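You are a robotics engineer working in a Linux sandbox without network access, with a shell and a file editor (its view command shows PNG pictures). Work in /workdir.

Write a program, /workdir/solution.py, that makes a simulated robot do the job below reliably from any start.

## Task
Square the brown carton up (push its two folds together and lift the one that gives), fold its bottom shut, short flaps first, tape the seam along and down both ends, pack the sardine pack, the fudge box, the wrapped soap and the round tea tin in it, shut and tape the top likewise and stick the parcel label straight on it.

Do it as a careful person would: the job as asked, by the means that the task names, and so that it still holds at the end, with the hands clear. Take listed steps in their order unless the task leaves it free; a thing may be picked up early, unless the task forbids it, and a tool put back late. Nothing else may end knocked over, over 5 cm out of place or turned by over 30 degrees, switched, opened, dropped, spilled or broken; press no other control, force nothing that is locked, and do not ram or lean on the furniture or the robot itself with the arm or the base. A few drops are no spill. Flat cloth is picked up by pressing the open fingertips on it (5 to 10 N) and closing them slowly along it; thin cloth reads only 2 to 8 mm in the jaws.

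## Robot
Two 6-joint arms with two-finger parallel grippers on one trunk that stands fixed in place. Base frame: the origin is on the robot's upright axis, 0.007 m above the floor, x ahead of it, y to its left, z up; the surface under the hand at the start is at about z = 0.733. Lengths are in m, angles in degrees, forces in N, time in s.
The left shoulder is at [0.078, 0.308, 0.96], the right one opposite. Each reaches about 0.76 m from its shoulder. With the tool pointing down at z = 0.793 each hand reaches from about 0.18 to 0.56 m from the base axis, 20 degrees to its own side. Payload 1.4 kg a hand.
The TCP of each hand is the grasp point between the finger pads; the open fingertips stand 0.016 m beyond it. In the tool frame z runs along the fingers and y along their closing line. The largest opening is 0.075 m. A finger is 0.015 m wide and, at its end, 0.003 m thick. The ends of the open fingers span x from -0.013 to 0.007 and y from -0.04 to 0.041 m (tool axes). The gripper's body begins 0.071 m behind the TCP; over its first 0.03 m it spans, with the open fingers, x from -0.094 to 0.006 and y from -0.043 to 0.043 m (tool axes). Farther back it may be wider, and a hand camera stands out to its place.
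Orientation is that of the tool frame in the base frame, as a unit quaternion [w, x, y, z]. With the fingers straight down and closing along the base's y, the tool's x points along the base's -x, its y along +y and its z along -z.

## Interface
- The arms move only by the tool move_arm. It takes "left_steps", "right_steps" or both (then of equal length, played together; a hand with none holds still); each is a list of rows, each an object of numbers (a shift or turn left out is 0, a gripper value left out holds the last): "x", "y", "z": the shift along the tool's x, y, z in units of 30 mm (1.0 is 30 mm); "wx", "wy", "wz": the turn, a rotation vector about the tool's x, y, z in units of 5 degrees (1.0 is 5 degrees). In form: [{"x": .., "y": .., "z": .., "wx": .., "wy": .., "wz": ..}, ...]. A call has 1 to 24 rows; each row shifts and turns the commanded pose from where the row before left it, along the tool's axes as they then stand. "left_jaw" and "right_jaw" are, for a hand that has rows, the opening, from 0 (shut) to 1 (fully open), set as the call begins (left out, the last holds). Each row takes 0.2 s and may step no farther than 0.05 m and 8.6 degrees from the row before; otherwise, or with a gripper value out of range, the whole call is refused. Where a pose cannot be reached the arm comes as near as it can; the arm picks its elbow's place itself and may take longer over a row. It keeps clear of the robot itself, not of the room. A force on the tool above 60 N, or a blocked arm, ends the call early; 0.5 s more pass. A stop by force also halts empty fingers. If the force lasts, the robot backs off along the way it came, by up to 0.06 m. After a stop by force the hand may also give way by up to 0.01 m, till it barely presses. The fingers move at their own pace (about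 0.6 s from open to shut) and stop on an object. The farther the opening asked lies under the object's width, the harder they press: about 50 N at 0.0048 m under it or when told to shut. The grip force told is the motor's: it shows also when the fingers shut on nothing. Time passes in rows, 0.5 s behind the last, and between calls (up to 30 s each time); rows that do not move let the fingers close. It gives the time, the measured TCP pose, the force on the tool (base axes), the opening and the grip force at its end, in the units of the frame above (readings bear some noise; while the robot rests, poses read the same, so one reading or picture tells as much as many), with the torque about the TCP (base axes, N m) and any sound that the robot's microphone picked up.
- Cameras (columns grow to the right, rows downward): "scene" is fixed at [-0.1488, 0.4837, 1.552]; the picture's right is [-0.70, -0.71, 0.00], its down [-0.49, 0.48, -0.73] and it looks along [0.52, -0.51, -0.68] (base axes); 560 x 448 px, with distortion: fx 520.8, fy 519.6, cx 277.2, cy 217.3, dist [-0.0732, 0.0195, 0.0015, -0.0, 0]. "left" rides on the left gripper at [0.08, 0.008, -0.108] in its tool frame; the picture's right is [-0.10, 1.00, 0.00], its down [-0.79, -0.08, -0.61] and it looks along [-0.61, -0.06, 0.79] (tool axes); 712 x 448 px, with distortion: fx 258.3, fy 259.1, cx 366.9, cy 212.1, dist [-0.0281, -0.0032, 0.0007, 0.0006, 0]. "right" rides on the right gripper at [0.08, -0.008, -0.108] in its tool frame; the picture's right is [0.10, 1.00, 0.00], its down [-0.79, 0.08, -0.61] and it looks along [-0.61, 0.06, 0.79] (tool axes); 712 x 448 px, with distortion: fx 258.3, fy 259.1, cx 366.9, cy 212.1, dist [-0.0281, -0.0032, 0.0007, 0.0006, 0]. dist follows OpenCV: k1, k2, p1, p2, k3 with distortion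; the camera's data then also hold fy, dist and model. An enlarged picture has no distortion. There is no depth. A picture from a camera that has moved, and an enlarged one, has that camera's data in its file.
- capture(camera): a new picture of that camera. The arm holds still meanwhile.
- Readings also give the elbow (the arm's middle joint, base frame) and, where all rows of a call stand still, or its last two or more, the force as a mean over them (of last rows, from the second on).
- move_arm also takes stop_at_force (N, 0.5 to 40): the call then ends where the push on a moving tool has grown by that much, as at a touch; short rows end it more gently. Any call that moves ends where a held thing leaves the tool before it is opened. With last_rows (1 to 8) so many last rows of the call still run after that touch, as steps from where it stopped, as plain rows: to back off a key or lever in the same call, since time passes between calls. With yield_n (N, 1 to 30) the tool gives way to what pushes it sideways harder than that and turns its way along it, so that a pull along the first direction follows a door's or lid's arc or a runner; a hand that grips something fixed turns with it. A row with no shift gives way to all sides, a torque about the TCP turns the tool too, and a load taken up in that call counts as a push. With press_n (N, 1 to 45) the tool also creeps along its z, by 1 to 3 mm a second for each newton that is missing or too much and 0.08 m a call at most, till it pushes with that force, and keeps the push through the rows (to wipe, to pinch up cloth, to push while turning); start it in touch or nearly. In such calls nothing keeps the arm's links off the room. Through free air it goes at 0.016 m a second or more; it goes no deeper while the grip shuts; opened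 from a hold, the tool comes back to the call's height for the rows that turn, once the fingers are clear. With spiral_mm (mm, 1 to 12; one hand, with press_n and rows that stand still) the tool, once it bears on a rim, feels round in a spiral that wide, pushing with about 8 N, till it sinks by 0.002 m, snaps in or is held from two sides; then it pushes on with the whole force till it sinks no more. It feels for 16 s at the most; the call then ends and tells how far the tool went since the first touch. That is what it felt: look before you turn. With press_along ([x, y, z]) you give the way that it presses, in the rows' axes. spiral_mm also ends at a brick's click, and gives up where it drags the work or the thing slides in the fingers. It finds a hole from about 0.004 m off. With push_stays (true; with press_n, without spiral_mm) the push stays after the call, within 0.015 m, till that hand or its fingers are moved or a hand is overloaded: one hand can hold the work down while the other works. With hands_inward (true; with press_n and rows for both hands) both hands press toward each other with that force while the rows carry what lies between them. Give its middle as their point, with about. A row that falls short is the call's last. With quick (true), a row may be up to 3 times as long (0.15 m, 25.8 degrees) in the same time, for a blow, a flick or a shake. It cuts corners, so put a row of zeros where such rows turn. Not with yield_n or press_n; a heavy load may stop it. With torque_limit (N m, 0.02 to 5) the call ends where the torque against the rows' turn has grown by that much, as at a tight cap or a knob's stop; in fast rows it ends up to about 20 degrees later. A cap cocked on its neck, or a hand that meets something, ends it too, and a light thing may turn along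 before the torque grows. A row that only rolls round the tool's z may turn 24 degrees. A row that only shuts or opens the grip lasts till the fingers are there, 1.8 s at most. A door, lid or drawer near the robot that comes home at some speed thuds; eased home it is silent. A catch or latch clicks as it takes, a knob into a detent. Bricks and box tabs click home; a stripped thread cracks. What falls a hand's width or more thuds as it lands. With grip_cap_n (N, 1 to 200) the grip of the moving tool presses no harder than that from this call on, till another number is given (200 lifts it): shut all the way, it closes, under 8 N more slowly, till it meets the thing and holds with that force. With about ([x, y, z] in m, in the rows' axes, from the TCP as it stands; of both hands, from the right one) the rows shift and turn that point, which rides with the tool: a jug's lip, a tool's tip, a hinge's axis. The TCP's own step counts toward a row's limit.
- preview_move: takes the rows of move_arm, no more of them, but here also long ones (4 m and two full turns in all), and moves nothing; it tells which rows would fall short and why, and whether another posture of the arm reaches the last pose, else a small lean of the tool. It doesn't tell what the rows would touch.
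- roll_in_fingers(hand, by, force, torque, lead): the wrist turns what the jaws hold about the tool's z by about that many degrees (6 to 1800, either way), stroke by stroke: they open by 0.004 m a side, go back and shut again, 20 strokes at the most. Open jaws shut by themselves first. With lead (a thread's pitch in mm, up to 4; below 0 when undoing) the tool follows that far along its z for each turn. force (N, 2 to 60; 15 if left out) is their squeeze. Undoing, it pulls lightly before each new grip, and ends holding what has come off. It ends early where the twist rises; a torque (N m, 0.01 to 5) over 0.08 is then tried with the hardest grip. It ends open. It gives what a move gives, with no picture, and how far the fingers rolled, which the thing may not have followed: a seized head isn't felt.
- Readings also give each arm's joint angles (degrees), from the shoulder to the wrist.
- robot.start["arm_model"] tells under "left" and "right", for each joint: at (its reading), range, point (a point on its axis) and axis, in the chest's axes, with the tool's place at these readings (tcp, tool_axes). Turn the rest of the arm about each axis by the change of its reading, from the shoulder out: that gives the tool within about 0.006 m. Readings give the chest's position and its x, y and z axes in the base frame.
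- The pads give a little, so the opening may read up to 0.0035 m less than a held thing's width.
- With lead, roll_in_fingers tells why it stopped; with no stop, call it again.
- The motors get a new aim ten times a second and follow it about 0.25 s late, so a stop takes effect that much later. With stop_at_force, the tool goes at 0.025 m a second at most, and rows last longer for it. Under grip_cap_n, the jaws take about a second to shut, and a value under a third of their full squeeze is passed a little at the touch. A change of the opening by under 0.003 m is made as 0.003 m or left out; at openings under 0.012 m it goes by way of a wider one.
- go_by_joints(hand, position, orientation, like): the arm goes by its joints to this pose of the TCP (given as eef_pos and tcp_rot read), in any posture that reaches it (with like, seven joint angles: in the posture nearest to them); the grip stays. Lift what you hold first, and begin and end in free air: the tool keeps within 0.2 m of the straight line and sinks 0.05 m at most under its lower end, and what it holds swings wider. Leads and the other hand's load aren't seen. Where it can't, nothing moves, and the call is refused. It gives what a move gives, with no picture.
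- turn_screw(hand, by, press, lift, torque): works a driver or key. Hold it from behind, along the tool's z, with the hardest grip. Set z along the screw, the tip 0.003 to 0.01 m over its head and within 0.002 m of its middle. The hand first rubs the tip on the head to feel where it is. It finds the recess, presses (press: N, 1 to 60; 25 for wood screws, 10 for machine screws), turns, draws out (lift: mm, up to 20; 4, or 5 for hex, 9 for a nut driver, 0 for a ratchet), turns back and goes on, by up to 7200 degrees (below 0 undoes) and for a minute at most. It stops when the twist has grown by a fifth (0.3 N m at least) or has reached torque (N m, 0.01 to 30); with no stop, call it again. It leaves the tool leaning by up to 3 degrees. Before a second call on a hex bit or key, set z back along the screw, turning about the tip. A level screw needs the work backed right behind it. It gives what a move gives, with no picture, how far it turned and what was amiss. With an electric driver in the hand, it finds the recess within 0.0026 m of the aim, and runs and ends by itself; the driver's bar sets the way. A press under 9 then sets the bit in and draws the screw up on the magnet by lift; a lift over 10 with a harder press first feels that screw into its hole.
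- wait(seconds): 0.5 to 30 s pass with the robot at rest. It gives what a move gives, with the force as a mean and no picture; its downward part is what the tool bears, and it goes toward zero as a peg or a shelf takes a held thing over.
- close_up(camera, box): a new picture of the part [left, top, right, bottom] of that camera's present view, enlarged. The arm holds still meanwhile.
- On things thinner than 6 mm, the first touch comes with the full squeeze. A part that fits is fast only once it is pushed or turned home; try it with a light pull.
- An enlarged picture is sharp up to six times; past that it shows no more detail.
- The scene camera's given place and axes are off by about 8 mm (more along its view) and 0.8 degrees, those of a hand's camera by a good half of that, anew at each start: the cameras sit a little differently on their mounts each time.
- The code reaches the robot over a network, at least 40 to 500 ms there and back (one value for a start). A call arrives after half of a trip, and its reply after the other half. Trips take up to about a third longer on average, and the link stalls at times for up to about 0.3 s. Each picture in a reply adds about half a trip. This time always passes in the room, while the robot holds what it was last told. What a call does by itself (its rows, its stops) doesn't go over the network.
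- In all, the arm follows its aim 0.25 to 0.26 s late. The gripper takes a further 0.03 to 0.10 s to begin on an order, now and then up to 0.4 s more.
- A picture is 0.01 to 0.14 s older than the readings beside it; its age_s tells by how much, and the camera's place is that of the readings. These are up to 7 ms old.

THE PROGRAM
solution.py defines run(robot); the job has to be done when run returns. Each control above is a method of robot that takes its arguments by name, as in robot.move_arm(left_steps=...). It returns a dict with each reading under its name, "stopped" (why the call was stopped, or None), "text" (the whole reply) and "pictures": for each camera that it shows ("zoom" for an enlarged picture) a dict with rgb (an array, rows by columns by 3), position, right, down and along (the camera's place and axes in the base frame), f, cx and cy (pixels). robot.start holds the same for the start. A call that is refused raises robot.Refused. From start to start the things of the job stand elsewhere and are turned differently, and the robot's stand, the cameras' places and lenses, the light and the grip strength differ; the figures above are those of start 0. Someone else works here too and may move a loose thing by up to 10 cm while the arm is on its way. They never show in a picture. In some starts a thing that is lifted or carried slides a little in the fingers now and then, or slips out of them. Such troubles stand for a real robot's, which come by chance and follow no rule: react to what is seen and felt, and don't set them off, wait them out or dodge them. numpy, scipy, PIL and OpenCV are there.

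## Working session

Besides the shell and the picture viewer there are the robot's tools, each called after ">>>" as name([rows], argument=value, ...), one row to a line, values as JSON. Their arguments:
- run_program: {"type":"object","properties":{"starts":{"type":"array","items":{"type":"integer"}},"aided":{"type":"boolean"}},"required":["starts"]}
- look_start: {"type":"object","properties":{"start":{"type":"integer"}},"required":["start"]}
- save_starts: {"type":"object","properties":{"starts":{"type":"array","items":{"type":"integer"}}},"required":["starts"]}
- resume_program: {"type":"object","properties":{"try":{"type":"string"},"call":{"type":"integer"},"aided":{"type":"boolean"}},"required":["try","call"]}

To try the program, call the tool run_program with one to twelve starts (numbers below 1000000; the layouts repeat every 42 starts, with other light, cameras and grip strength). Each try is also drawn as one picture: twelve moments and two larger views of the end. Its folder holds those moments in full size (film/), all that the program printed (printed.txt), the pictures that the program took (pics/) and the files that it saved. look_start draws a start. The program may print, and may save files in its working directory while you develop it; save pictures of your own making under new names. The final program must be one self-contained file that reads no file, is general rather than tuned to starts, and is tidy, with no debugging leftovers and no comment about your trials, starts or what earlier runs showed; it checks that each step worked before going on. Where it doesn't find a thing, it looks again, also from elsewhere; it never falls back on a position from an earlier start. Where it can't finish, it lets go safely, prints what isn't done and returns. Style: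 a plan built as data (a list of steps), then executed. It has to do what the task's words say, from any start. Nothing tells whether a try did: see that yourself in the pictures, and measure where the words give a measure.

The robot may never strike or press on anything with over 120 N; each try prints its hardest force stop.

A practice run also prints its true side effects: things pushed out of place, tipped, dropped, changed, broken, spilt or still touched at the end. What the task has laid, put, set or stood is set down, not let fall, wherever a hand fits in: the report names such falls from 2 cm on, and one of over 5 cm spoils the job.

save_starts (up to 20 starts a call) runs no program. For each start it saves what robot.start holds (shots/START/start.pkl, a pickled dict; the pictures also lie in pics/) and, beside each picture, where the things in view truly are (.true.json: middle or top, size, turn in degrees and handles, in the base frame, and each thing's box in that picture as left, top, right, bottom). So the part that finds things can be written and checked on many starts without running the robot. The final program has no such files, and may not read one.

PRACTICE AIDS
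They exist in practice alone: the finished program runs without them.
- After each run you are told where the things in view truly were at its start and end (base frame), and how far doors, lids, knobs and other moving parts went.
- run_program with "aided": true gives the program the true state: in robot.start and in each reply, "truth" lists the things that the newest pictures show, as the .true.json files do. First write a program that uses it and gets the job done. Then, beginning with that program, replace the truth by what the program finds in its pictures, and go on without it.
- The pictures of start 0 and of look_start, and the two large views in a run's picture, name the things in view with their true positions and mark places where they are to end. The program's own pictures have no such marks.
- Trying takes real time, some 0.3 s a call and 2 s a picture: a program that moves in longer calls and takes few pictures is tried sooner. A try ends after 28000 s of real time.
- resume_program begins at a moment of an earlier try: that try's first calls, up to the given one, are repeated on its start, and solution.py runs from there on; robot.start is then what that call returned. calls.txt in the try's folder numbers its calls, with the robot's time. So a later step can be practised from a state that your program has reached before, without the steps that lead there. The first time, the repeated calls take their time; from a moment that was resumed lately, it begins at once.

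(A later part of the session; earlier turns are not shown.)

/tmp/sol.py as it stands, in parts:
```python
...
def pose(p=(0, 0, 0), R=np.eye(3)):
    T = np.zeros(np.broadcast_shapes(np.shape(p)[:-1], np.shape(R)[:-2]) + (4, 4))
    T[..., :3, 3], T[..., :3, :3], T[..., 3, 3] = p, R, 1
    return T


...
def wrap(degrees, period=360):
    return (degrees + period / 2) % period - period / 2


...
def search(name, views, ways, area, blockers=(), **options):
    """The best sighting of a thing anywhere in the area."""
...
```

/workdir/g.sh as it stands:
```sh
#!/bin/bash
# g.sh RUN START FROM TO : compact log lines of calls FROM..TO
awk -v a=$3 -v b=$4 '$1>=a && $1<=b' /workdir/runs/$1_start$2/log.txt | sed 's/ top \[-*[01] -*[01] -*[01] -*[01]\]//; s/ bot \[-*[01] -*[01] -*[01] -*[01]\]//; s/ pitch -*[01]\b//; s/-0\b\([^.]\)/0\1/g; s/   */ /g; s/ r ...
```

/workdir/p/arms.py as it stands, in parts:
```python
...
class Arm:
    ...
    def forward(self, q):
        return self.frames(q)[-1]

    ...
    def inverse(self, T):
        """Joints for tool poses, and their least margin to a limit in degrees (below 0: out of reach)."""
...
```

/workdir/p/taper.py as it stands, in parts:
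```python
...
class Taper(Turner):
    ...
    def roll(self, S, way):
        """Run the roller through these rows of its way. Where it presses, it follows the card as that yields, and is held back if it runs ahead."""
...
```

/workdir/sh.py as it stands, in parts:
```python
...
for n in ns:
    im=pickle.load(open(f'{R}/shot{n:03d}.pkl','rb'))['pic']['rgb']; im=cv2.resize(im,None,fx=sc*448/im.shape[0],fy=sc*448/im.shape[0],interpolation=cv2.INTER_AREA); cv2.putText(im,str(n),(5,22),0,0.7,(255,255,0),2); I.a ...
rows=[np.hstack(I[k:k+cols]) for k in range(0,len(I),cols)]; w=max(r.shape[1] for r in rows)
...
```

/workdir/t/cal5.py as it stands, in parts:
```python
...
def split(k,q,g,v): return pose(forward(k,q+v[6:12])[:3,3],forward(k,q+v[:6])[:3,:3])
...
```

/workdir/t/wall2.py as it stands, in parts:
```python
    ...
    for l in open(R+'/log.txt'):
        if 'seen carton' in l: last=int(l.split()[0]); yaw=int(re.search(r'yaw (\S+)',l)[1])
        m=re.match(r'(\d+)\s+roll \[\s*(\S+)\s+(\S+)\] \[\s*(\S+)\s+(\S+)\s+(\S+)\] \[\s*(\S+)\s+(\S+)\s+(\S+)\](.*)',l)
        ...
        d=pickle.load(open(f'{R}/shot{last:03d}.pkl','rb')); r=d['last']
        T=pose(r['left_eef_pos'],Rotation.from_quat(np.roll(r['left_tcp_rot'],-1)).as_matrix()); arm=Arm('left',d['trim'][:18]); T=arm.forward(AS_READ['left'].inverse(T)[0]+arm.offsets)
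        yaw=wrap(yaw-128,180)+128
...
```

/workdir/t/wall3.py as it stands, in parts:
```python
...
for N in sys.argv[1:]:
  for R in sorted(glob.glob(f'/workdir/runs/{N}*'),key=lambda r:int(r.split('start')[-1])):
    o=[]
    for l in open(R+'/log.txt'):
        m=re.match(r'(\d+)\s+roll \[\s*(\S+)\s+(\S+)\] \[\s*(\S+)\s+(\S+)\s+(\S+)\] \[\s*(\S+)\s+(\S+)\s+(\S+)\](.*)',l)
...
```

```bash
cd /workdir; cat sub.py; cat p/turner.py; cat p/handler.py
```

```text
def sub(path,*pairs):
    path='/workdir/'+path; s=open(path).read()
    for a,b in pairs:
        assert a in s,(path,a); s=s.replace(a,b)
    open(path,'w').write(s)
def cut(path,a,b,new=''):
    path='/workdir/'+path; s=open(path).read(); i=s.index(a); j=s.index(b,i) if b else len(s); open(path,'w').write(s[:i]+new+s[j:])
from closer import *

# ---------------------------------------------------------------- moving the carton between both hands

CLAMP = 11

# Held at this point of its short walls, the carton swings open end up and hangs aslant. It needs this height to swing.
PIVOT, SWING = np.array([0, 0.022, 0.039]), 0.172


class Turner(Closer):
    """Moves the carton, once its folded flaps have stiffened it, clamped between the shut fingertips."""

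    def clamp_for(self, cartons, pivot):
        """The best way for both hands to press on the short walls, at this point of them, while the carton goes through these states."""
        solids, choices, others = self.solids("carton"), [], ()
        for side in SIDES:
            normals = [SIGN[side] * seam_frame(carton)[:3, 0] for carton in cartons]
            facing = normals[0] @ ANY_TURN
            stages = []
            for carton, normal in zip(cartons, normals):
                turns = rot(Z, heading(normal) - heading(normals[0])) @ ANY_TURN
                poses = tip_at(apply(carton.pose, pivot) + (LENGTH + CARD) / 2 * normal, turns) @ pose(np.tanh(8 * facing) * [0.008, 0.003, 0])
                stages.append(Stage(poses, 0, solids, shape("carton", carton)))
            before, after = (Stage(pose(0.045 * normals[n]) @ stages[n].poses, 0, solids + stages[n].touched) for n in (0, -1))
            stages = [before, *stages, after]
            stages[:len(others)] = [stage._replace(other=q) for stage, q in zip(stages, others)]
            choices.append(self.choose(side, stages, 3 * (facing[:, 2] + 0.75) ** 2))
            others = self.arms[side].inverse(choices[-1].poses)[0]
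        return choices

    def clamp_through(self, cartons, choices):
        """Clamp the carton, take it through its states, and let it go."""
        self.come_to(choices)
        self.check_still(cartons[0], 0.008)
        self.creep({c.side: blend(c.poses[0], c.poses[1], np.array([0.75])) for c in choices}, 0.003, 2, 4, speed=0.06)
        self.move({c.side: c.poses[1] for c in choices}, GENTLY)
        for n, carton in enumerate(cartons):
            along, aloft = seam_frame(carton)[:3, 0], 0 < n < len(cartons) - 1 and not self.packed
            self.load = {side: Load(weight=aloft * CARTON_WEIGHT / 2) for side in SIDES}
            self.creep({c.side: c.poses[n + 1] for c in choices}, 0.006, 1 + (n > 0), 4, speed=0.05, rest=3,
                       push={side: -SIGN[side] * CLAMP * along for side in SIDES})
            self.things["carton"] = carton
            self.shoot("scene")  #D
            peek("truth", (mm(carton.pose[:3, 3] - self.table * Z), [(mm(self.lag(s)), self.effort(s).round()) for s in SIDES]))  #D
            if np.linalg.norm(self.point("left") - self.point("right")) < LENGTH - 0.025:
                raise Failed("the carton slipped from between the hands")
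        self.ease(*SIDES)
        self.move({c.side: c.poses[-1] for c in choices}, 0.06)
        self.step_back()

    def shift(self, carton, places, costs, further_cost=lambda there: 0):
        """Move the carton by the best of these poses, the first of which leaves it in place. Packed, it is slid; else it is lifted."""
        def plan(n):
            if n == 0:
                return further_cost(carton), ([], [])
            goal = places[n] @ carton.pose
            way = blend(carton.pose, goal, np.array([0.5])) if self.packed else pose(0.012 * Z) @ blend(carton.pose, goal, np.array([0, 1]))
            cartons = [carton._replace(pose=P) for P in (carton.pose, *way, goal)]
            choices = self.clamp_for(cartons, -0.005 * Z if self.packed else np.sign(goal[2, 2]) * 0.012 * Z)
            return max(FAIR, *(c.cost for c in choices)) - FAIR + further_cost(cartons[-1]), (cartons, choices)

        cartons, choices = cheapest_of(costs, plan, 25)[1]
        log("   shift", costs[0], further_cost(carton), costs.min(), *((why(*choices), mm(cartons[-1].pose[:2, 3]), heading(cartons[-1].pose[:3, 0]), further_cost(cartons[-1])) if cartons else ()))  #D
        if cartons:
            self.clamp_through(cartons, choices)
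            far, turned = gap(self.watch().pose, cartons[-1].pose)
            if far > 0.02 or turned > 4.5 or further_cost(self.carton) > further_cost(cartons[-1]) + 1.5:
                raise Failed("the carton is not where it was put")

    def set_handy(self, attempt, yaw=FOLDING, **options):
        """Move the carton to where the hands can best work on it, with its length at this heading, unless it stands about so."""
        carton = self.watch()
        places, cost = self.work_spots([carton], yaw, 0.0125)
        cost[0] -= 0.6 + 0.5 * attempt
        self.shift(carton, places, cost, **options)

    def turn_over(self, attempt):
        """Lift the carton by its open end, so that it swings round, and set it down on its taped bottom."""
        carton = self.watch()
        if carton.pose[2, 2] > 0.9:
            return
        upright = resting(carton._replace(pose=ground(carton.pose, 0)), self.table)
        places, cost = self.work_spots([upright])

        def plan(n):
            goal, way = places[n // 2] @ upright.pose, (1, -1)[n % 2]
            pivot, edge = PIVOT * [1, way, 1], np.array([0, -way * (WIDTH + CARD) / 2, -(HEIGHT + CARD) / 2])
            landing = goal @ pose(edge, rot(X, way * np.array([38, 26, 13, 0]))) @ pose(-edge)
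            swings = pose([*apply(carton.pose, pivot)[:2], self.table + SWING], upright.pose[:3, :3] @ rot(X, way * np.array([32, -10, 80, 120]))) @ pose(-pivot)
            cartons = [carton._replace(pose=P) for P in (carton.pose, swings[0], pose(0.02 * Z) @ landing[0], *landing)]
            choices = self.clamp_for(cartons, pivot)
            room = self.crowding(np.r_[swings, landing], shape("carton", carton._replace(pose=pose())), self.solids("carton"), 0.025, 1).max()
            return room + sum(c.cost for c in choices), (cartons, choices)

        cost, (cartons, choices) = cheapest_of(np.repeat(cost, 2) + np.random.default_rng(attempt).uniform(0, 0.3, 2 * len(cost)), plan, 10)
        log("   turn", cost, why(*choices), mm(cartons[-1].pose[:2, 3]), heading(cartons[-1].pose[:3, 0]))  #D
        self.clamp_through(cartons, choices)
        if self.find_carton().pose[2, 2] < 0.9:
            raise Failed("the carton did not land on its bottom")
from survey import *

# ---------------------------------------------------------------- keeping track of the things, picking and placing

FAIR, DOABLE = 3.0, 9.0
GUN_WEIGHT = 5.0


def ground(T, table):
    """The level frame on the table under a pose, with x along its heading."""
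    return pose([*T[:2, 3], table], rot(Z, heading(T[:3, 0])))


def lying(carton):
    return bool(abs(carton.pose[2, 2]) < 0.7)


def resting(carton, table):
    """The carton, let down or raised till it touches the table."""
    return carton._replace(pose=pose((table - corners(shape("carton", carton))[:, 2].min()) * Z) @ carton.pose)


def astray(name, one, other):
    """How far a thing in one state sticks out of where it is in the other."""
    first, second = (shape(name, thing) for thing in (one, other))
    points = np.concatenate([corners([s]) if s.sides == 4 else apply(s.pose, np.r_[np.eye(3), -np.eye(3)] * s.half) for s in first])
    return np.min([distance(points, solid) for solid in second], 0).max()


def cheapest_of(first_costs, plan, most=120):
    """Make plans in the order of their first costs for as long as that may pay. Gives the least sum of costs and its plan."""
    best = np.inf, None
    for n in np.argsort(first_costs)[:most]:
        if first_costs[n] + 0.5 < best[0]:
            cost, made = plan(n)
            best = cheapest([best, (first_costs[n] + cost, made)])
    return best


class Handler(Surveyor):
    """Keeps track of the things, which may be moved meanwhile, and of what the hands hold."""

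    def __init__(self, robot):
        super().__init__(robot)
        self.shut, self.packed = set(), {}

    @property
    def carton(self):
        return self.things["carton"]

    def find_near(self, name, views):
        """The best sighting of a loose thing where it was, or else round about."""
        thing, blockers = self.things[name], self.blockers(name)
        seen = refit(name, views, thing, blockers, form=np.full(len(thing.form), 0.02))
        if seen.score < 0.45:
            area = np.repeat(thing.pose[:2, 3], 2) + [-0.16, 0.16, -0.16, 0.16]
            ways = [way._replace(form=thing.form) for way in stances(name, self.table)]
            seen = max(seen, search(name, views, ways, area, blockers, lift=0.003, form=np.full(len(thing.form), 0.02)), key=lambda s: s.score + 0.08 * (s is seen))
        return seen

    def review(self):
        """Look over the bench, and note which of the loose things have been moved."""
        names = (self.things.keys() & self.home.keys()) - {"carton", "leaflet", *self.packed}
        views = self.look() if names else []
        for name in names:
            seen = self.find_near(name, views)
            if seen.score > 0.45 and astray(name, seen.thing, self.things[name]) > 0.012:
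                peek("seen", self, name, views, seen)  #D
                self.things[name] = seen.thing

    def hold(self, side, name, thing, grip):
        """From now on the thing, given in the tool's frame, rides with the hand."""
        self.things.pop(name, None)
        weight, middle = (GUN_WEIGHT, apply(thing.pose, GUN_MIDDLE)) if name == "tape gun" else (0.8 * (name in GOODS), TIP)
        self.load[side] = Load(balls_round(shape(name, thing), pose()), weight, middle, TIP, name, thing, grip)

    def check_held(self, side):
        """See that the hand still has its thing, and how that sits in the jaws by now."""
        load, hand = self.load[side], self.hand(side)
        if self.opening(side) < 0.012:
            raise Failed(f"the {load.name} slipped out of the jaws")

        def slid(v, frame=hand):
            return load.thing._replace(pose=frame @ nudge(v) @ load.thing.pose)

        views = self.look(around=corners(shape(load.name, slid(np.zeros(6)))))
        result = fit(views, lambda v: shape(load.name, slid(v)), np.zeros(6), [0.006, 0.002, 0.006, 0.02, 0.15, 0.02], self.blockers(load.name), 0.006)
        peek("fit", load.name, views, result.eyes, shape(load.name, slid(result.values)), result.match)  #D
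        log("   held", load.name, result.match, result.count, mm(result.values[:3]), np.degrees(result.values[3:]).round(), peek("held", load.name, slid(result.values)))  #D
        if result.match > 0.4:
            self.hold(side, load.name, slid(result.values, pose()), load.grip @ inv(nudge(result.values)))

    def unload(self, side):
        load = self.load[side]
        if load.name:
            self.things[load.name] = load.thing._replace(pose=self.hand(side) @ load.thing.pose)
        self.load[side] = Load()

    def release(self, side, opening):
        """Let go, and open wider if the thing has turned and is wedged in the jaws."""
        self.unload(side)
        self.ease(side)
        for wider in (0, 0.007, 0.014):
            self.grip(side, opening + wider)
            log("   released", mm(self.opening(side)), self.reply[side + "_gripper_force"]) if wider or self.reply[side + "_gripper_force"] > 0.8 else None  #D
            if self.reply[side + "_gripper_force"] < 1.5:
                break

    def make_way(self, choice, solids=()):
        """Take the other hand away if it is near where this one is to go, or where these solids will be."""
        other, Q = OTHER[choice.side], self.arms[choice.side].inverse(choice.poses)[0]
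        passed = np.vstack([self.arms[choice.side].balls(Q, HAND_ENDS)[0].reshape(-1, 3), *[corners([solid]) for solid in solids]])
        if self.nearness(other, self.joints(other), passed) < 0.2:
            self.lookout(other, choice.poses[-1][:3, 3], 0.5, 0.42, passed)

    def fit_carton(self, views, guess, play):
        """Fit the carton, and try other angles for each flap that doesn't show where it should."""
        options = dict(blockers=self.blockers("carton"), lift=0.002, tilt=1.0)
        seen = refit("carton", views, guess, form=play, **options)
        for n, hinge in enumerate(HINGES[1:], 1):
            if play[n] > 5 and seen.fit.proof[3 + n] < 8 and seen.score > SEEN:
                others = [refit("carton", views, bent(seen.thing, {hinge: a}), shift=0.003, twist=1, form=np.where(np.arange(9) == n, 15, 2),
                                spans=(20, 8, 4), **options) for a in range(0, 97, 24)]
                seen = max([seen] + others, key=lambda s: s.fit.proof.sum() + 3 * (s is seen))
        return seen

    def watch(self, *guesses, free=SIDES):
        """Look at the carton, and take the best fit from these guesses of its state. The free hands may move to see more."""
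        guesses = guesses or [self.carton]
        middle = guesses[0].pose[:3, 3]
        plays = [0.2 if end in self.shut else 4 * 2 ** (up * guesses[0].pose[2, 2]) for end, up in ENDS.items()]
        play = np.r_[1 if self.shut else 8, np.repeat(plays, 4)]
        for attempt in range(3):
            for side in free if attempt else ():
                self.lookout(side, middle, 0.3 + 0.12 * attempt, 0.3 - 0.1 * attempt)
            views = self.look(around=None if attempt else middle + 1.2 * (corners(shape("carton", guesses[0])) - middle))
            found = [self.fit_carton(views, guess, play) for guess in guesses]
            for guess in guesses if max(seen.score for seen in found) < 0.55 else ():
                way = guess._replace(pose=inv(ground(guess.pose, 0)) @ guess.pose)
                yaws = heading(guess.pose[:3, 0]) + np.arange(-80, 81, 10)
                for place in likely_places(views, shape("carton", way), np.repeat(middle[:2], 2) + [-0.2, 0.2, -0.2, 0.2], yaws, 3):
                    found.append(self.fit_carton(views, way._replace(pose=place @ way.pose), play))
            seen = max(found, key=lambda s: s.score + 0.03 * (s is found[0]))
            peek("seen", self, "carton", views, seen)  #D
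            if seen.score > 0.5 - 0.05 * attempt:
                self.things["carton"] = seen.thing
                return seen.thing
        raise Failed("the carton is not as it should be")

    def find_carton(self):
        """Find the carton, on whichever face it has come to rest and however far it is open."""
        stiff = flap_angles(self.carton, SHORT, "bottom").min() > 60
        ways = grid([90], (0, 90, 180, 270)) if stiff else grid((2, 25, 50, 75, 100), (90, 180))
        guesses = [bent(self.carton, {"corner": corner})._replace(pose=ground(self.carton.pose, 0) @ turn(X, roll)) for corner, roll in ways]
        return self.watch(*[resting(guess, self.table) for guess in [self.carton] + guesses])

    def check_still(self, carton, within=0.012):
        """With the hands about to touch it: see that the carton is where it was."""
        far, turned = gap(self.watch(carton, free=()).pose, carton.pose)
        if far > within or turned > 5:
            raise Failed("the carton was moved")

    def step_back(self, *sides):
        for side in sides or SIDES:
            self.lookout(side, self.carton.pose[:3, 3])

    def crowding(self, places, solids, others, room, overhang):
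        """What it costs to move solids by each of these poses: for nearness to the others and to the rim of the free table."""
        balls = balls_round(solids, pose())
        centres = carry(places, balls)
        near = np.min([(distance(centres, solid) - balls[:, 3]).min(-1) for solid in others], 0)
        outward = unit(np.roll(self.free, -1, 0) - self.free)[:, ::-1] * [1, -1]
        beyond = (centres[..., :2] @ outward.T - (outward * self.free).sum(1)).max((-1, -2))
        return 6 * np.maximum(0, 1 - near / room) ** 2 + 20 * (near < 0) + 5 * (near < room / 4) + (np.maximum(0, beyond) / overhang) ** 2

    def come_to(self, choices, openings=(0.0, 0.0), most=DOABLE):
        """Take each hand through free air to the first pose of its choice, and settle it there."""
        for choice in choices:
            if choice.cost > most:
                raise Failed(f"the {choice.side} hand lacks reach or room")
        for choice, opening in zip(choices, openings):
            self.go(choice.side, choice.poses[0], opening)
        self.creep({choice.side: choice.poses[0] for choice in choices}, tries=2)
```

```bash
cd /workdir; W=170 ./g.sh 095 3 630 700; echo; W=170 ./g.sh 095 4 1000 1122; echo;  W=170 ./g.sh 095 10 605 645
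```

```text
631 see 0.23/0.23 353 [278 -84 145] yaw 108 roll 178 pitch 5 c 91 top [3 6 1 0] bot [88 53 89 57] ERR [14 12 -1] 9.8 [1 2 6 0 0 0 11 1 3]
636 see 0.82/0.82 373 [265 -95 144] yaw 97 roll 179 pitch 6 c 90 top [3 6 1 1] bot [87 41 87 53] ERR [0 1 -1] -0.5 [0 1 6 1 0 -1 -1 -1 0]
636 STEP 7 fold_long | sim 1135 wall 1370 cpu 142
639 seen soap 0.50/0.68 72 [293 47 14] 123 ERR [3 2 1] 0.1 [-0.02]
642 see 0.83/0.83 383 [265 -95 144] yaw 97 roll 179 pitch 6 c 89 top [2 6 2 2] bot [87 40 86 53] ERR [0 1 -2] -0.5 [0 1 7 1 1 -1 -2 -1 0]
642 shift 58.7 220 0.345 ((l 0) (r 1.2)) [384 -199] 130 6.1
650 see 0.77/0.77 297 [267 -98 143] yaw 97 roll 178 pitch 5 c 90 top [4 6 2 2] bot [88 40 86 46] ERR [3 -2 -2] -0.5 [1 2 6 2 1 0 -2 -1 -7]
655 ([265 -95 144] (([-3 1 0] [1 -12 -1]) ([8 -4 4] [0 10 1]))) TRUE [259 -92 153] yaw 96 roll 169 pitch 2 c 89 bot [88 42 87 53]
657 ([265 -95 156] (([-3 2 3] [0 -9 1]) ([3 -3 -2] [-1 10 1]))) TRUE [261 -93 164] yaw 97 roll 169 c 89 bot [88 42 87 53]
660 ([384 -199 156] (([-5 -1 -2] [7 -8 0]) ([2 -3 0] [-7 7 0]))) TRUE [380 -199 165] yaw 131 roll 164 pitch 2 c 89 bot [88 42 87 53]
663 ([384 -199 144] (([-4 0 0] [6 -7 1]) ([2 -2 1] [-6 6 1]))) TRUE [380 -200 150] yaw 131 roll 174 pitch 3 c 89 bot [88 42 87 53]
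671 see 0.85/0.85 469 [384 -200 137] yaw 132 c 90 top [2 1 1 1] bot [88 43 86 53] ERR [2 0 1] -0.6 [0 2 1 0 -1 0 1 -2 0]
671 FAILED set_for_taping the carton is not where it was put (set_for_taping:107 set_handy:76 shift:69)
674 at failure TRUE [382 -200 136] yaw 133 c 89 bot [88 42 87 53]
685 see 0.84/0.84 468 [383 -202 136] yaw 132 c 90 top [2 1 1 1] bot [88 43 85 53] ERR [1 -2 1] -0.8 [0 1 1 1 -1 0 1 -2 0]
691 see 0.84/0.84 467 [383 -202 136] yaw 132 c 90 top [2 1 2 1] bot [88 43 84 53] ERR [1 -3 0] -0.8 [0 1 1 1 0 0 1 -3 0]
691 shift -0.16 0 -0.16
691 STEP 8 set_for_taping | sim 1220 wall 1471 cpu 164
694 pick tape gun ((right 2.8 margin 5 lack [0 0] q [-72 68 -54 64 14 99]))
700 seen tape gun 0.70/0.70 129 [517 -820 29] 8 ERR [-2 -7 1] -0.7 []

1003 see 0.86/0.86 393 [410 -203 51] yaw 119 c 90 top [86 52 84 53] ERR [2 -2 1] -0.5 [0 -1 -1 -3 2 0 0 0 0]
1003 STEP 19 fold_long | sim 1557 wall 1756 cpu 107
1009 see 0.86/0.86 393 [410 -203 51] yaw 119 c 90 top [87 52 87 53] ERR [2 -2 1] -0.5 [0 -1 -1 0 2 0 0 0 0]
1009 shift 1.62 2.64 0 ((l 0) (r 0.2)) [410 -200] 128 0
1016 see 0.80/0.80 277 [408 -204 52] yaw 119 c 90 top [86 52 71 52] bot [90 91 90 90] ERR [1 -3 2] -0.4 [0 -1 0 -16 1 0 1 0 0]
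1021 ([410 -203 51] (([-5 3 -6] [5 -9 1]) ([3 -6 1] [-5 8 1]))) TRUE [408 -201 50] yaw 120 c 90 top [87 52 88 52]
1024 ([410 -201 51] (([-11 1 -6] [4 -9 0]) ([11 0 1] [-2 10 0]))) TRUE [408 -201 50] yaw 120 c 90 top [87 52 88 51]
1027 ([410 -200 51] (([-13 0 -6] [3 -7 2]) ([3 -2 1] [-5 8 1]))) TRUE [415 -197 50] yaw 124 c 90 top [87 52 88 51]
1034 see 0.82/0.82 384 [417 -197 51] yaw 123 c 89 top [87 53 86 52] ERR [1 0 1] -0.7 [0 0 1 -2 1 0 0 0 0]
1034 FAILED set_for_taping the carton is not where it was put (set_for_taping:107 set_handy:76 shift:69)
1037 at failure TRUE [415 -196 50] yaw 124 c 90 top [87 52 88 51]
1048 see 0.82/0.82 416 [416 -198 52] yaw 123 c 90 top [88 53 85 52] ERR [1 -2 2] -0.8 [0 1 1 -2 1 0 0 0 0]
1054 see 0.83/0.83 410 [417 -198 51] yaw 123 c 90 top [87 53 84 52] ERR [1 -2 1] -0.7 [0 0 1 -4 1 0 0 0 0]
1054 shift -0.427 1.9 -0.427 ((l 0) (r 0.3)) [410 -199] 128 0
1061 see 0.81/0.81 270 [415 -200 52] yaw 123 c 89 top [88 53 84 51] ERR [0 -4 2] -0.5 [-1 0 0 -3 0 0 0 0 0]
1065 strain left:(110 21) right:(59 15) 5
1066 ([417 -198 51] (([-6 3 -5] [5 -9 1]) ([4 -4 1] [-6 8 1]))) TRUE [415 -197 50] yaw 124 c 90 top [87 52 88 51]
1069 ([413 -199 51] (([-12 1 -5] [4 -9 1]) ([5 -2 1] [-6 8 1]))) TRUE [415 -197 50] yaw 124 c 90 top [87 52 88 51]
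1072 ([410 -199 51] (([-11 2 -7] [4 -8 1]) ([6 0 1] [-5 10 1]))) TRUE [415 -197 50] yaw 124 c 90 top [87 52 88 51]
1079 see 0.82/0.82 383 [416 -198 51] yaw 123 c 89 top [88 52 85 52] ERR [1 -1 1] -0.7 [0 0 0 -2 1 0 0 0 0]
1079 FAILED set_for_taping the carton is not where it was put (set_for_taping:107 set_handy:76 shift:69)
1082 at failure TRUE [415 -197 50] yaw 124 c 90 top [87 52 88 51]
1093 see 0.84/0.84 406 [415 -199 52] yaw 123 c 89 top [88 53 86 52] ERR [0 -2 2] -0.8 [-1 0 1 -2 1 0 0 0 0]
1099 see 0.84/0.84 411 [415 -199 52] yaw 123 c 89 top [88 53 86 52] ERR [0 -2 2] -0.8 [0 1 1 -2 1 0 0 0 0]
1099 shift -0.906 1.88 -0.906 ((l 0) (r 0.3)) [409 -199] 128 0
1106 see 0.81/0.81 270 [414 -201 52] yaw 123 c 89 top [88 52 86 51] ERR [-1 -3 2] -0.6
1110 strain left:(110 21) right:(60 15) 5
1111 ([415 -199 52] (([-7 2 -5] [6 -10 -1]) ([3 -4 3] [-7 8 2]))) TRUE [415 -197 50] yaw 124 c 90 top [87 52 88 51]
1114 ([412 -199 52] (([-9 2 -5] [5 -10 -1]) ([6 -2 3] [-6 8 2]))) TRUE [413 -197 50] yaw 125 c 90 top [87 52 88 51]
1117 ([409 -199 52] (([-9 2 -5] [4 -7 2]) ([2 -3 3] [-6 7 2]))) TRUE [411 -197 50] yaw 128 c 90 top [87 52 88 51]

609 see 0.78/0.78 612 [290 -125 134] yaw 92 c 88 top [2 -1 0 2] bot [88 42 88 52] ERR [1 -2 -1] -0.5 [0 1 -2 0 2 -1 0 -1 -1]
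609 STEP 6 fold_short | sim 858 wall 1025 cpu 98
615 see 0.78/0.78 633 [290 -124 134] yaw 92 c 88 top [2 -1 0 2] bot [88 42 88 52] ERR [0 -2 -1] -0.5 [0 1 -2 0 2 -1 0 -1 -1]
615 STEP 7 fold_long | sim 858 wall 1031 cpu 99
621 see 0.78/0.78 626 [290 -124 134] yaw 92 c 88 top [2 -1 0 2] bot [88 42 88 52] ERR [1 -2 -1] -0.5 [0 1 -3 0 2 -1 0 -1 -1]
621 shift 59.7 219 0.136 ((l 0) (r 1.4)) [421 -186] 130 0.503
629 see 0.82/0.82 307 [290 -124 134] yaw 92 roll 179 c 88 top [2 1 1 3] bot [88 41 88 53] ERR [0 -1 -1] 0.1 [0 1 -1 1 3 -1 0 0 0]
634 ([290 -124 134] (([-3 4 -5] [0 -10 0]) ([3 -3 1] [1 8 2]))) TRUE [291 -121 135] yaw 92 roll 179 c 88 bot [89 41 88 53]
637 ([290 -124 146] (([-2 2 -3] [0 -10 0]) ([5 -3 3] [5 12 -1]))) TRUE [290 -120 135] yaw 92 roll 179 c 88 bot [89 41 88 53]
639 lag [-33 28 -65] [0 -1 -1]
639 FAILED set_for_taping the left hand was held up (set_for_taping:107 set_handy:76 shift:66 clamp_through:41 creep:185 move:180 play:167)
642 at failure TRUE [291 -199 135] yaw 115 roll 179 c 92 top [0 1 0 -2] bot [89 41 89 52]
```

```bash
cd /workdir/t; cat > face.py <<'E'
from common import *
import re
for N in sys.argv[1:]:
  for R in sorted(glob.glob(f'/workdir/runs/{N}*'),key=lambda r:int(r.split('start')[-1])):
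    prev=0;kind=''
    for l in open(R+'/log.txt'):
        if ' shift ' in l or ' turn ' in l: kind=l.split()[1]; prev=0
        if 'TRUE' in l and '(([' in l and kind and not prev:
            n=int(l.split()[0]); prev=1; yaw=int(re.search(r'yaw (\S+)',l)[1]); yaw=wrap(yaw-110,180)+110
            d=pickle.load(open(f'{R}/shot{n:03d}.pkl','rb')); r=d['last']; o=[]
            for s,tr in zip(SIDES,(d['trim'][:18],d['trim'][18:36])):
                T=pose(r[s+'_eef_pos'],Rotation.from_quat(np.roll(r[s+'_tcp_rot'],-1)).as_matrix()); arm=Arm(s,tr); T=arm.forward(AS_READ[s].inverse(T)[0]+arm.offsets)
                o.append((-SIGN[s]*rot(Z,yaw)@X@T[:3,:3]).round(1))
            print(R[14:].replace('start',''),n,kind,*o,end='; '); kind=''
    print()
E
python3 face.py 095 | sed 's/  */ /g; s/0\././g'; cd ..; awk '$1>=633 && $1<=639' runs/095_start10/read.txt | cut -c1-150; cat p/closer.py
```

```text
095_1 428 shift [-.2 .6 .8] [ .4 -.8 .5]; 095_1 589 turn [-. .7 .7] [ .8 -.4 .4]; 095_1 997 shift [-. .7 .7] [.2 .8 .5]; 095_1 1162 shift [-.2 .6 .7] [ 1. -. .1]; 095_1 1330 shift [-.3 .6 .8] [ 1. -. .2]; 
095_3 655 shift [-.3 .6 .7] [ .9 -.2 .4]; 095_3 848 shift [.2 .6 .8] [ .9 -.3 .3]; 
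095_4 405 shift [.1 .7 .7] [.6 .6 .4]; 095_4 590 turn [-.2 -.7 .7] [ .6 -.6 .5]; 095_4 1021 shift [-.2 .6 .7] [.2 .8 .5]; 095_4 1066 shift [-.2 .7 .7] [.6 .7 .5]; 095_4 1111 shift [-.2 .7 .7] [.6 .7 .5]; 
095_10 634 shift [-.4 .4 .8] [.9 . .5]; 095_10 674 shift [.2 .6 .7] [ .5 -.7 .5]; 
095_11 388 shift [-.1 -.6 .8] [ .7 -.5 .4]; 095_11 792 turn [. .7 .7] [ .6 -.7 .4]; 095_11 1175 shift [ .1 -.6 .8] [.2 .8 .6]; 095_11 1381 shift [.1 .7 .7] [.7 .6 .4]; 095_11 1671 shift [ .1 -.7 .7] [1. .2 .2]; 095_11 1845 shift [-.4 .4 .8] [.9 .5 .2]; 
095_13 487 shift [-.2 -.6 .8] [ .3 -.8 .5]; 095_13 712 shift [-.2 -.6 .8] [ 1. -.1 .2]; 095_13 921 shift [-.3 -.6 .8] [ 1. -.1 .2]; 095_13 1164 shift [-.3 -.6 .8] [ 1. -. .2]; 
095_14 372 shift [.1 .7 .7] [ .8 -.4 .5]; 095_14 618 turn [-.1 -.7 .7] [ .8 -.3 .5]; 095_14 1099 shift [-.2 .6 .7] [.5 .7 .5]; 095_14 1342 shift [-.2 .6 .7] [.9 .2 .4]; 

095_16 440 shift [-.1 .7 .7] [ .7 -.5 .4]; 095_16 653 turn [-. .7 .7] [ .6 -.6 .4]; 095_16 1143 shift [-.1 .7 .7] [.6 .6 .5]; 
095_17 418 shift [-.1 -.6 .8] [ .3 -.8 .5]; 095_17 600 turn [-.2 -.7 .7] [ .7 -.6 .5]; 

095_19 421 shift [ . -.7 .7] [ .9 -.3 .4]; 095_19 630 turn [-. .7 .7] [ .6 -.6 .4]; 095_19 1075 shift [-.3 .6 .8] [.6 .6 .5]; 
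633 l [297 13 890] q [34 8 130 13 38 -79] F [-4 11 0] w 0.0 41 r [277 -264 904] q [-35 -24 166 10 38 56] F [3 -12 -1] w 0.0 44
635 l [299 13 902] q [34 6 129 16 38 -79] F [-2 8 -5] w 0.0 40 r [279 -266 920] q [-35 -28 164 16 38 58] F [1 -4 -2] w 0.0 44
636 l [296 15 900] q [34 6 129 17 38 -79] F [3 6 -1] w 0.0 40 r [275 -264 913] q [-35 -28 165 16 38 56] F [2 -10 2] w 0.0 44
638 l [367 -100 955] q [52 14 123 -25 81 -30] F [-4 7 0] w 0.0 40 r [478 -271 922] q [-17 49 73 69 29 18] F [-6 3 1] w 0.0 44
639 l [368 -100 956] q [52 14 123 -25 81 -30] F [-5 7 0] w 0.0 40 r [478 -271 921] q [-17 49 73 69 29 18] F [-4 2 1] w 0.0 44
from former import *

# ---------------------------------------------------------------- folding the flaps shut

# What it usually takes at a fingertip to fold a flap, and the most that is tried.
SHORT_FORCES, LONG_FORCES = (3.5, 9), (6.5, 14)

# A long flap keeps the short ones down when it is half shut. Two that are no more than ajar can be pressed shut with one open hand.
HALF_SHUT, AJAR = 50, 40

# The middle of the fingers' slanting backs, in the tool frame.
BACKS = np.array([-0.048, 0, -0.0235])


def spring_back(most):
    """The angle at which a flap comes to rest after it was folded this far."""
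    return 0.66 * (most - 12)


def seam_frame(carton):
    """A level frame in the middle of the upper end's shut face, with x along the seam towards the robot's left."""
    along = unit(carton.pose[:3, 0] * [1, 1, 0])
    middle = np.mean([carton_plates(carton)[wall].pose[:3, 3] for wall in WALLS], 0) + (HEIGHT + CARD) / 2 * Z
    return pose(middle, axes(Z, along * np.sign(along @ [-0.5, 0.87, 0])))


def touching(plate, points, turns):
    """Tool poses with the shut tips at points on a plate, backed off till the hand just touches it; and by how far."""
    balls, poses = np.vstack(hand_parts(0)), tip_at(apply(plate.pose, points), turns)
    local = carry(inv(plate.pose) @ poses, balls)
    over = (np.abs(local[..., 0]) < plate.half[0] + 0.004) & (np.abs(local[..., 2]) < plate.half[2] + 0.006)
    back = np.where(over, plate.half[1] + balls[:, 3] - local[..., 1], 0).max(-1)
    return pose(back[..., None] * plate.pose[:3, 1]) @ poses, back


class Closer(Former):
    """Folds an end of the carton shut."""

    def stroke(self, side, hinge, cartons, turns, spots, prefer, others, swept=()):
        """The best way for a hand to come to a flap and push it through the carton's states, while the other arm takes these postures.

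        Of the turns, one is picked for the stroke's second half, and then another to begin with."""
        plates = [carton_plates(carton) for carton in cartons]
        flaps, solids, count = [P.pop(hinge) for P in plates], self.solids("carton"), len(cartons)
        plates[-1].update(enumerate(swept))

        def stages_for(numbers, runs, spots):
            poses, backs = zip(*[touching(flaps[n], spots, R) for n, R in zip(numbers, runs)])
            stages = [Stage(P, 0, solids, list(plates[n].values()), other=others[n]) for n, P in zip(numbers, poses)]
            return stages, (np.array(backs) ** 2).mean(0) / 0.015 ** 2

        stages, cost = stages_for(range(count // 2 + 1, count), [turns] * count, spots)
        best = self.choose(side, stages, prefer + cost).index
        swing = logm(turns[best].T @ turns)
        near = np.flatnonzero((np.linalg.norm(swing, axis=1) < 1) & (spots == spots[best]).all(1))
        shares = np.clip(1.2 - 1.2 * np.arange(count) / (count // 2 + 1), 0, 1)
        stages, cost = stages_for(range(count), [turns[best] @ expm(share * swing[near]) for share in shares], spots[best])
        outward = flaps[0].pose[:3, 1]
        coming = [Stage(pose(0.03 * outward + 0.05 * Z) @ stages[0].poses, 0, solids + shape("carton", cartons[0]), other=others[0]),
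                  stages[0]._replace(poses=pose(0.015 * outward) @ stages[0].poses)]
        return self.choose(side, coming + stages, 0.5 * (prefer[near] + prefer[best]) + cost + (swing[near] ** 2).sum(1))

    def short_strokes(self, carton, end, most):
        """The hands push the short flaps towards each other at their middles, which leaves the carton square and in place."""
        along, plates = seam_frame(carton)[:3, 0], carton_plates(carton)
        hinges = [(wall, end) for wall in sorted(SHORT, key=lambda wall: -plates[wall].pose[:3, 3] @ along)]
        cartons = [bent(carton, dict(zip(hinges, pair))) for pair in np.linspace([angle(carton, hinge) for hinge in hinges], most, 9)]
        choices, others, spots = [], [None] * 9, np.tile((0.06 - FLAP / 2) * Z, (len(ANY_TURN), 1))
        for side, hinge in zip(SIDES, hinges):
            choices.append(self.stroke(side, hinge, cartons, ANY_TURN, spots, np.zeros(len(spots)), others))
            others = self.arms[side].inverse(choices[-1].poses[2:])[0]
        return hinges, cartons, choices

    def bridge(self, carton, hinge, others):
        """The right hand's way to hold both short flaps down with its fingers' slanting backs, while the left one bends a long flap."""
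        S = seam_frame(carton)
        aside = -carton_plates(carton)[hinge[0]].pose[:3, 1]
        lean, twist, off = grid(range(-12, 13, 4), range(-20, 21, 4), (0.014, 0.02, 0.026, 0.032, 0.038)).T
        turns = S[:3, :3] @ rot(Z, 180 + twist) @ rot(X, lean) @ rot(Y, 225)
        down = pose(S[:3, 3] + off[:, None] * aside - 0.001 * Z - turns @ BACKS, turns)
        held = carton_plates(bent(carton, {hinge: HALF_SHUT}))
        stages = [Stage(P, 0, self.solids("carton"), [held[wall, hinge[1]] for wall in LONG], other=q) for q in others for P in (pose(0.1 * Z) @ down, down)]
        return self.choose("right", stages, (twist / 30) ** 2 + (lean / 25) ** 2)

    def long_bend(self, carton, hinge, waiting=None):
        """How the left hand bends a long flap in its jaws, which doesn't shove the carton as a push would; and the carton then.

        The right hand holds the short flaps down, unless it is waiting in the given posture on the other long flap."""
        carton = bent(carton, {(wall, hinge[1]): 90 for wall in SHORT})
        if angle(carton, hinge) > AJAR - 8:
            return [], carton
        cartons = [bent(carton, {hinge: a}) for a in (*np.linspace(angle(carton, hinge), HALF_SHUT, 3), HALF_SHUT + 21)]
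        if flap_angles(carton, LONG, hinge[1]).max() > 20:
            return [self.pinch_for("left", hinge, cartons, [waiting] * 5, slip_out=True)], cartons[-1]
        waiting = self.arms["right"].inverse(self.bridge(carton, hinge, [None]).poses[1])[0]
        pinch = self.pinch_for("left", hinge, cartons, [waiting] * 4, slip_out=True)
        return [pinch, self.bridge(carton, hinge, self.arms["left"].inverse(pinch.poses[[1, 3]])[0])], cartons[-1]

    def long_stroke(self, carton, hinge, other=None):
        """The right tip's way to shut a bent long flap, leaving room for the other one to follow; and the carton's states."""
        cartons, along = [bent(carton, {hinge: a}) for a in np.linspace(angle(carton, hinge), 91, 3)], seam_frame(carton)[:3, 0]
        turns, off = np.tile(ANY_TURN, (3, 1, 1)), np.repeat([0.01, -0.015, -0.04], len(ANY_TURN))
        spots = np.outer(off * np.sign(carton_plates(carton)[hinge].pose[:3, 0] @ along), X) + (0.064 - FLAP / 2) * Z
        prefer, facing = 8 * np.maximum(0, 0.4 - turns[:, :, 2] @ along) ** 2 + ((off + 0.02) / 0.05) ** 2, (LONG[hinge[0] == LONG[0]], hinge[1])
        swept = [carton_plates(bent(carton, {facing: a}))[facing] for a in (35, 55, 75) if a > angle(carton, facing)]
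        return self.stroke("right", hinge, cartons, turns, spots, prefer, [other, None, None], swept), cartons

    def long_cost(self, carton, hinges):
        """What it costs to fold the long flaps in this order. One that is bent already should come first."""
        cost, waiting = max(0, angle(carton, hinges[1]) - angle(carton, hinges[0]) - 5) / 2, None
        for hinge in hinges:
            choices, carton = self.long_bend(carton, hinge, waiting)
            stroke, (*_, carton) = self.long_stroke(carton, hinge)
            cost, waiting = cost + sum(choice.cost for choice in choices + [stroke]), self.arms["right"].inverse(stroke.poses[-1])[0]
        return cost

    def push_flaps(self, hinges, cartons, ways):
        """Take the hands along their ways, a pose for each state of the carton, and push as hard as their flaps need.

        Short flaps wedge between the long ones if the carton isn't quite square; they square it when the push is taken off."""
        hinges, short = dict(zip(ways, hinges)), hinges[0][0] in SHORT
        force, most = SHORT_FORCES if short else LONG_FORCES
        for n, carton in enumerate(cartons[1:], 1):
            inward = {side: -carton_plates(carton)[hinge].pose[:3, 1] for side, hinge in hinges.items()}
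            for _ in range(5):
                self.creep({side: way[n] for side, way in ways.items()}, 0.005, 2, 6, inward, speed=0.06, push={side: force * inward[side] for side in ways})
                behind = np.mean([self.lag(side) @ inward[side] for side in ways])
                log("     push", n, force, [(mm(self.lag(k)), self.effort(k).round()) for k in ways])  #D
                force = np.clip(force + 200 * behind, 2, most)
                if short and behind > 0.004:
                    self.ease(*ways)
                if behind < (0.003 if carton is cartons[-1] else 0.008):
                    rest = {hinge: max(spring_back(angle(carton, hinge)), angle(self.carton, hinge)) for hinge in hinges.values()}
                    self.things["carton"] = bent(self.carton, rest)
                    break
            if n % 2 == (len(cartons) - 1) % 2:  #D
                self.shoot("scene", corners(shape("carton", carton)))  #D
                peek("truth", ([round(angle(carton, h)) for h in hinges.values()]))  #D
            if behind > 0.015:
                self.move({side: way[n::-1] for side, way in ways.items()})
                raise Failed("a flap does not give")

    def crease_short(self, attempt, end):
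        """Bend the short flaps in between the long ones, held in the jaws: a push on them would shove or flatten the carton."""
        for hinge in ((wall, end) for wall in SHORT):
            carton = self.watch()
            if angle(carton, hinge) < 24:
                cartons = [bent(carton, {hinge: a}) for a in (angle(carton, hinge), 25, 42, 57, 33)]
                choice = cheapest(self.pinch_for(side, hinge, cartons) for side in SIDES)
                log("   crease", why(choice))  #D
                self.make_way(choice)
                self.pinch(carton, [choice])
                self.creep({choice.side: choice.poses[2:5]}, 0.003, 2, 4, speed=0.07, push={choice.side: -Z})
                self.wait(2)
                self.shoot("scene")  #D
                peek("truth", (mm(self.lag(choice.side)), self.effort(choice.side).round()))  #D
                self.move({choice.side: choice.poses[5]}, 0.07)
                self.things["carton"] = cartons[-1]
                self.let_go([choice])
        if flap_angles(self.watch(), SHORT, end).min() < 22:
            raise Failed("a short flap did not stay bent")

    def fold_short(self, attempt, end):
        """Fold the short flaps in, and on beyond shut, so that they spring back as little as may be."""
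        carton = self.watch()
        if flap_angles(carton, SHORT, end).min() < 62:
            hinges, cartons, choices = self.short_strokes(carton, end, 132 if end == "bottom" else 116)
            log("   short", why(*choices))  #D
            self.come_to(choices)
            self.check_still(carton)
            self.move({c.side: c.poses[1] for c in choices})
            self.creep({c.side: c.poses[2] for c in choices}, 0.003, 2, 4, speed=0.06)
            self.push_flaps(hinges, cartons, {c.side: c.poses[2:] for c in choices})
            self.wait(2)
            back = [n for n, c in enumerate(cartons, 2) if angle(c, hinges[0]) > 90][::-1]
            self.move({c.side: [*c.poses[back], self.drawn_back(c.side, c.poses[back[-1]], 0.11)] for c in choices})
            self.step_back()
            if flap_angles(self.watch(), SHORT, end).min() < 60 - 3 * attempt:
                raise Failed("the short flaps sprang back too far")

    def let_rise(self, hinge):
        """Take the right tip off a long flap, along the way on which that springs back."""
        rise = np.array([(0.002, 0.017), (0.009, 0.033), (0.02, 0.05)]) @ [carton_plates(self.carton)[hinge[0]].pose[:3, 1], Z]
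        self.bias["right"] = np.zeros(6)
        self.move({"right": self.hand("right")}, rest=1)
        self.move({"right": pose(rise) @ self.hand("right")}, 0.06)
        self.things["carton"] = bent(self.carton, {hinge: spring_back(90)})
        self.move({"right": self.drawn_back("right", self.hand("right"), 0.04)})

    def shut_long(self, hinge, held):
        """Fold a long flap, and leave the right tip on it. That tip may be holding the other one down at first."""
        carton = self.carton
        choices, after = self.long_bend(carton, hinge, held and self.joints("right"))
        log("   long", hinge, why(*choices))  #D
        if choices:
            pinch = choices[0]
            if not held:
                self.make_way(pinch)
            self.pinch(carton, [pinch])
            for bridge in choices[1:]:
                self.come_to([bridge])
                self.creep({"right": bridge.poses[1]}, 0.003, 3, 5, speed=0.07, push={"right": -2 * Z})
                self.creep({"left": pinch.poses[2:4]}, 0.004, 2, 5, speed=0.05, push={"left": -5 * Z})
                self.move({"right": bridge.poses[0]})
            self.creep({"left": pinch.poses[2 * len(choices):5]}, 0.004, 2, 5, speed=0.05, push={"left": -5 * Z})
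            self.shoot("scene", corners(shape("carton", carton)))  #D
            peek("truth", ("bent", mm(self.opening("left")), mm(self.lag("left")), self.effort("left").round()))  #D
            self.things["carton"] = after
        if held:
            self.let_rise(held)
        if angle(self.watch(free=()), hinge) < angle(after, hinge) - 14:
            raise Failed("a long flap did not bend")
        stroke, cartons = self.long_stroke(self.carton, hinge, self.joints("left"))
        self.come_to([stroke])
        self.move({"right": stroke.poses[1]})
        self.creep({"right": stroke.poses[2]}, 0.003, 2, 4, speed=0.06)
        if choices:
            self.move({"right": stroke.poses[2]}, rest=1, push={"right": -7 * Z})
            self.release("left", LOOSE)
            self.move({"left": self.hand("left") @ inv(pinch.poses[-2]) @ pinch.poses[-1]})
        self.push_flaps([hinge], cartons, {"right": stroke.poses[2:]})
        self.move({"right": stroke.poses[-1]}, rest=4, push={"right": -9 * Z})
        self.things["carton"] = bent(self.carton, {hinge: 90})

    def fold_long(self, attempt, end):
        """Fold the long flaps over the short ones."""
        carton = self.watch()
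        if flap_angles(carton, LONG, end).min() < AJAR:
            first, second = min(([(wall, end) for wall in walls] for walls in (LONG, LONG[::-1])), key=lambda hinges: self.long_cost(carton, hinges))
            self.shut_long(first, None)
            self.shut_long(second, first)
            self.let_rise(second)
            self.step_back()
            if flap_angles(self.watch(), LONG, end).min() < AJAR:
                raise Failed("the long flaps sprang back too far")
```

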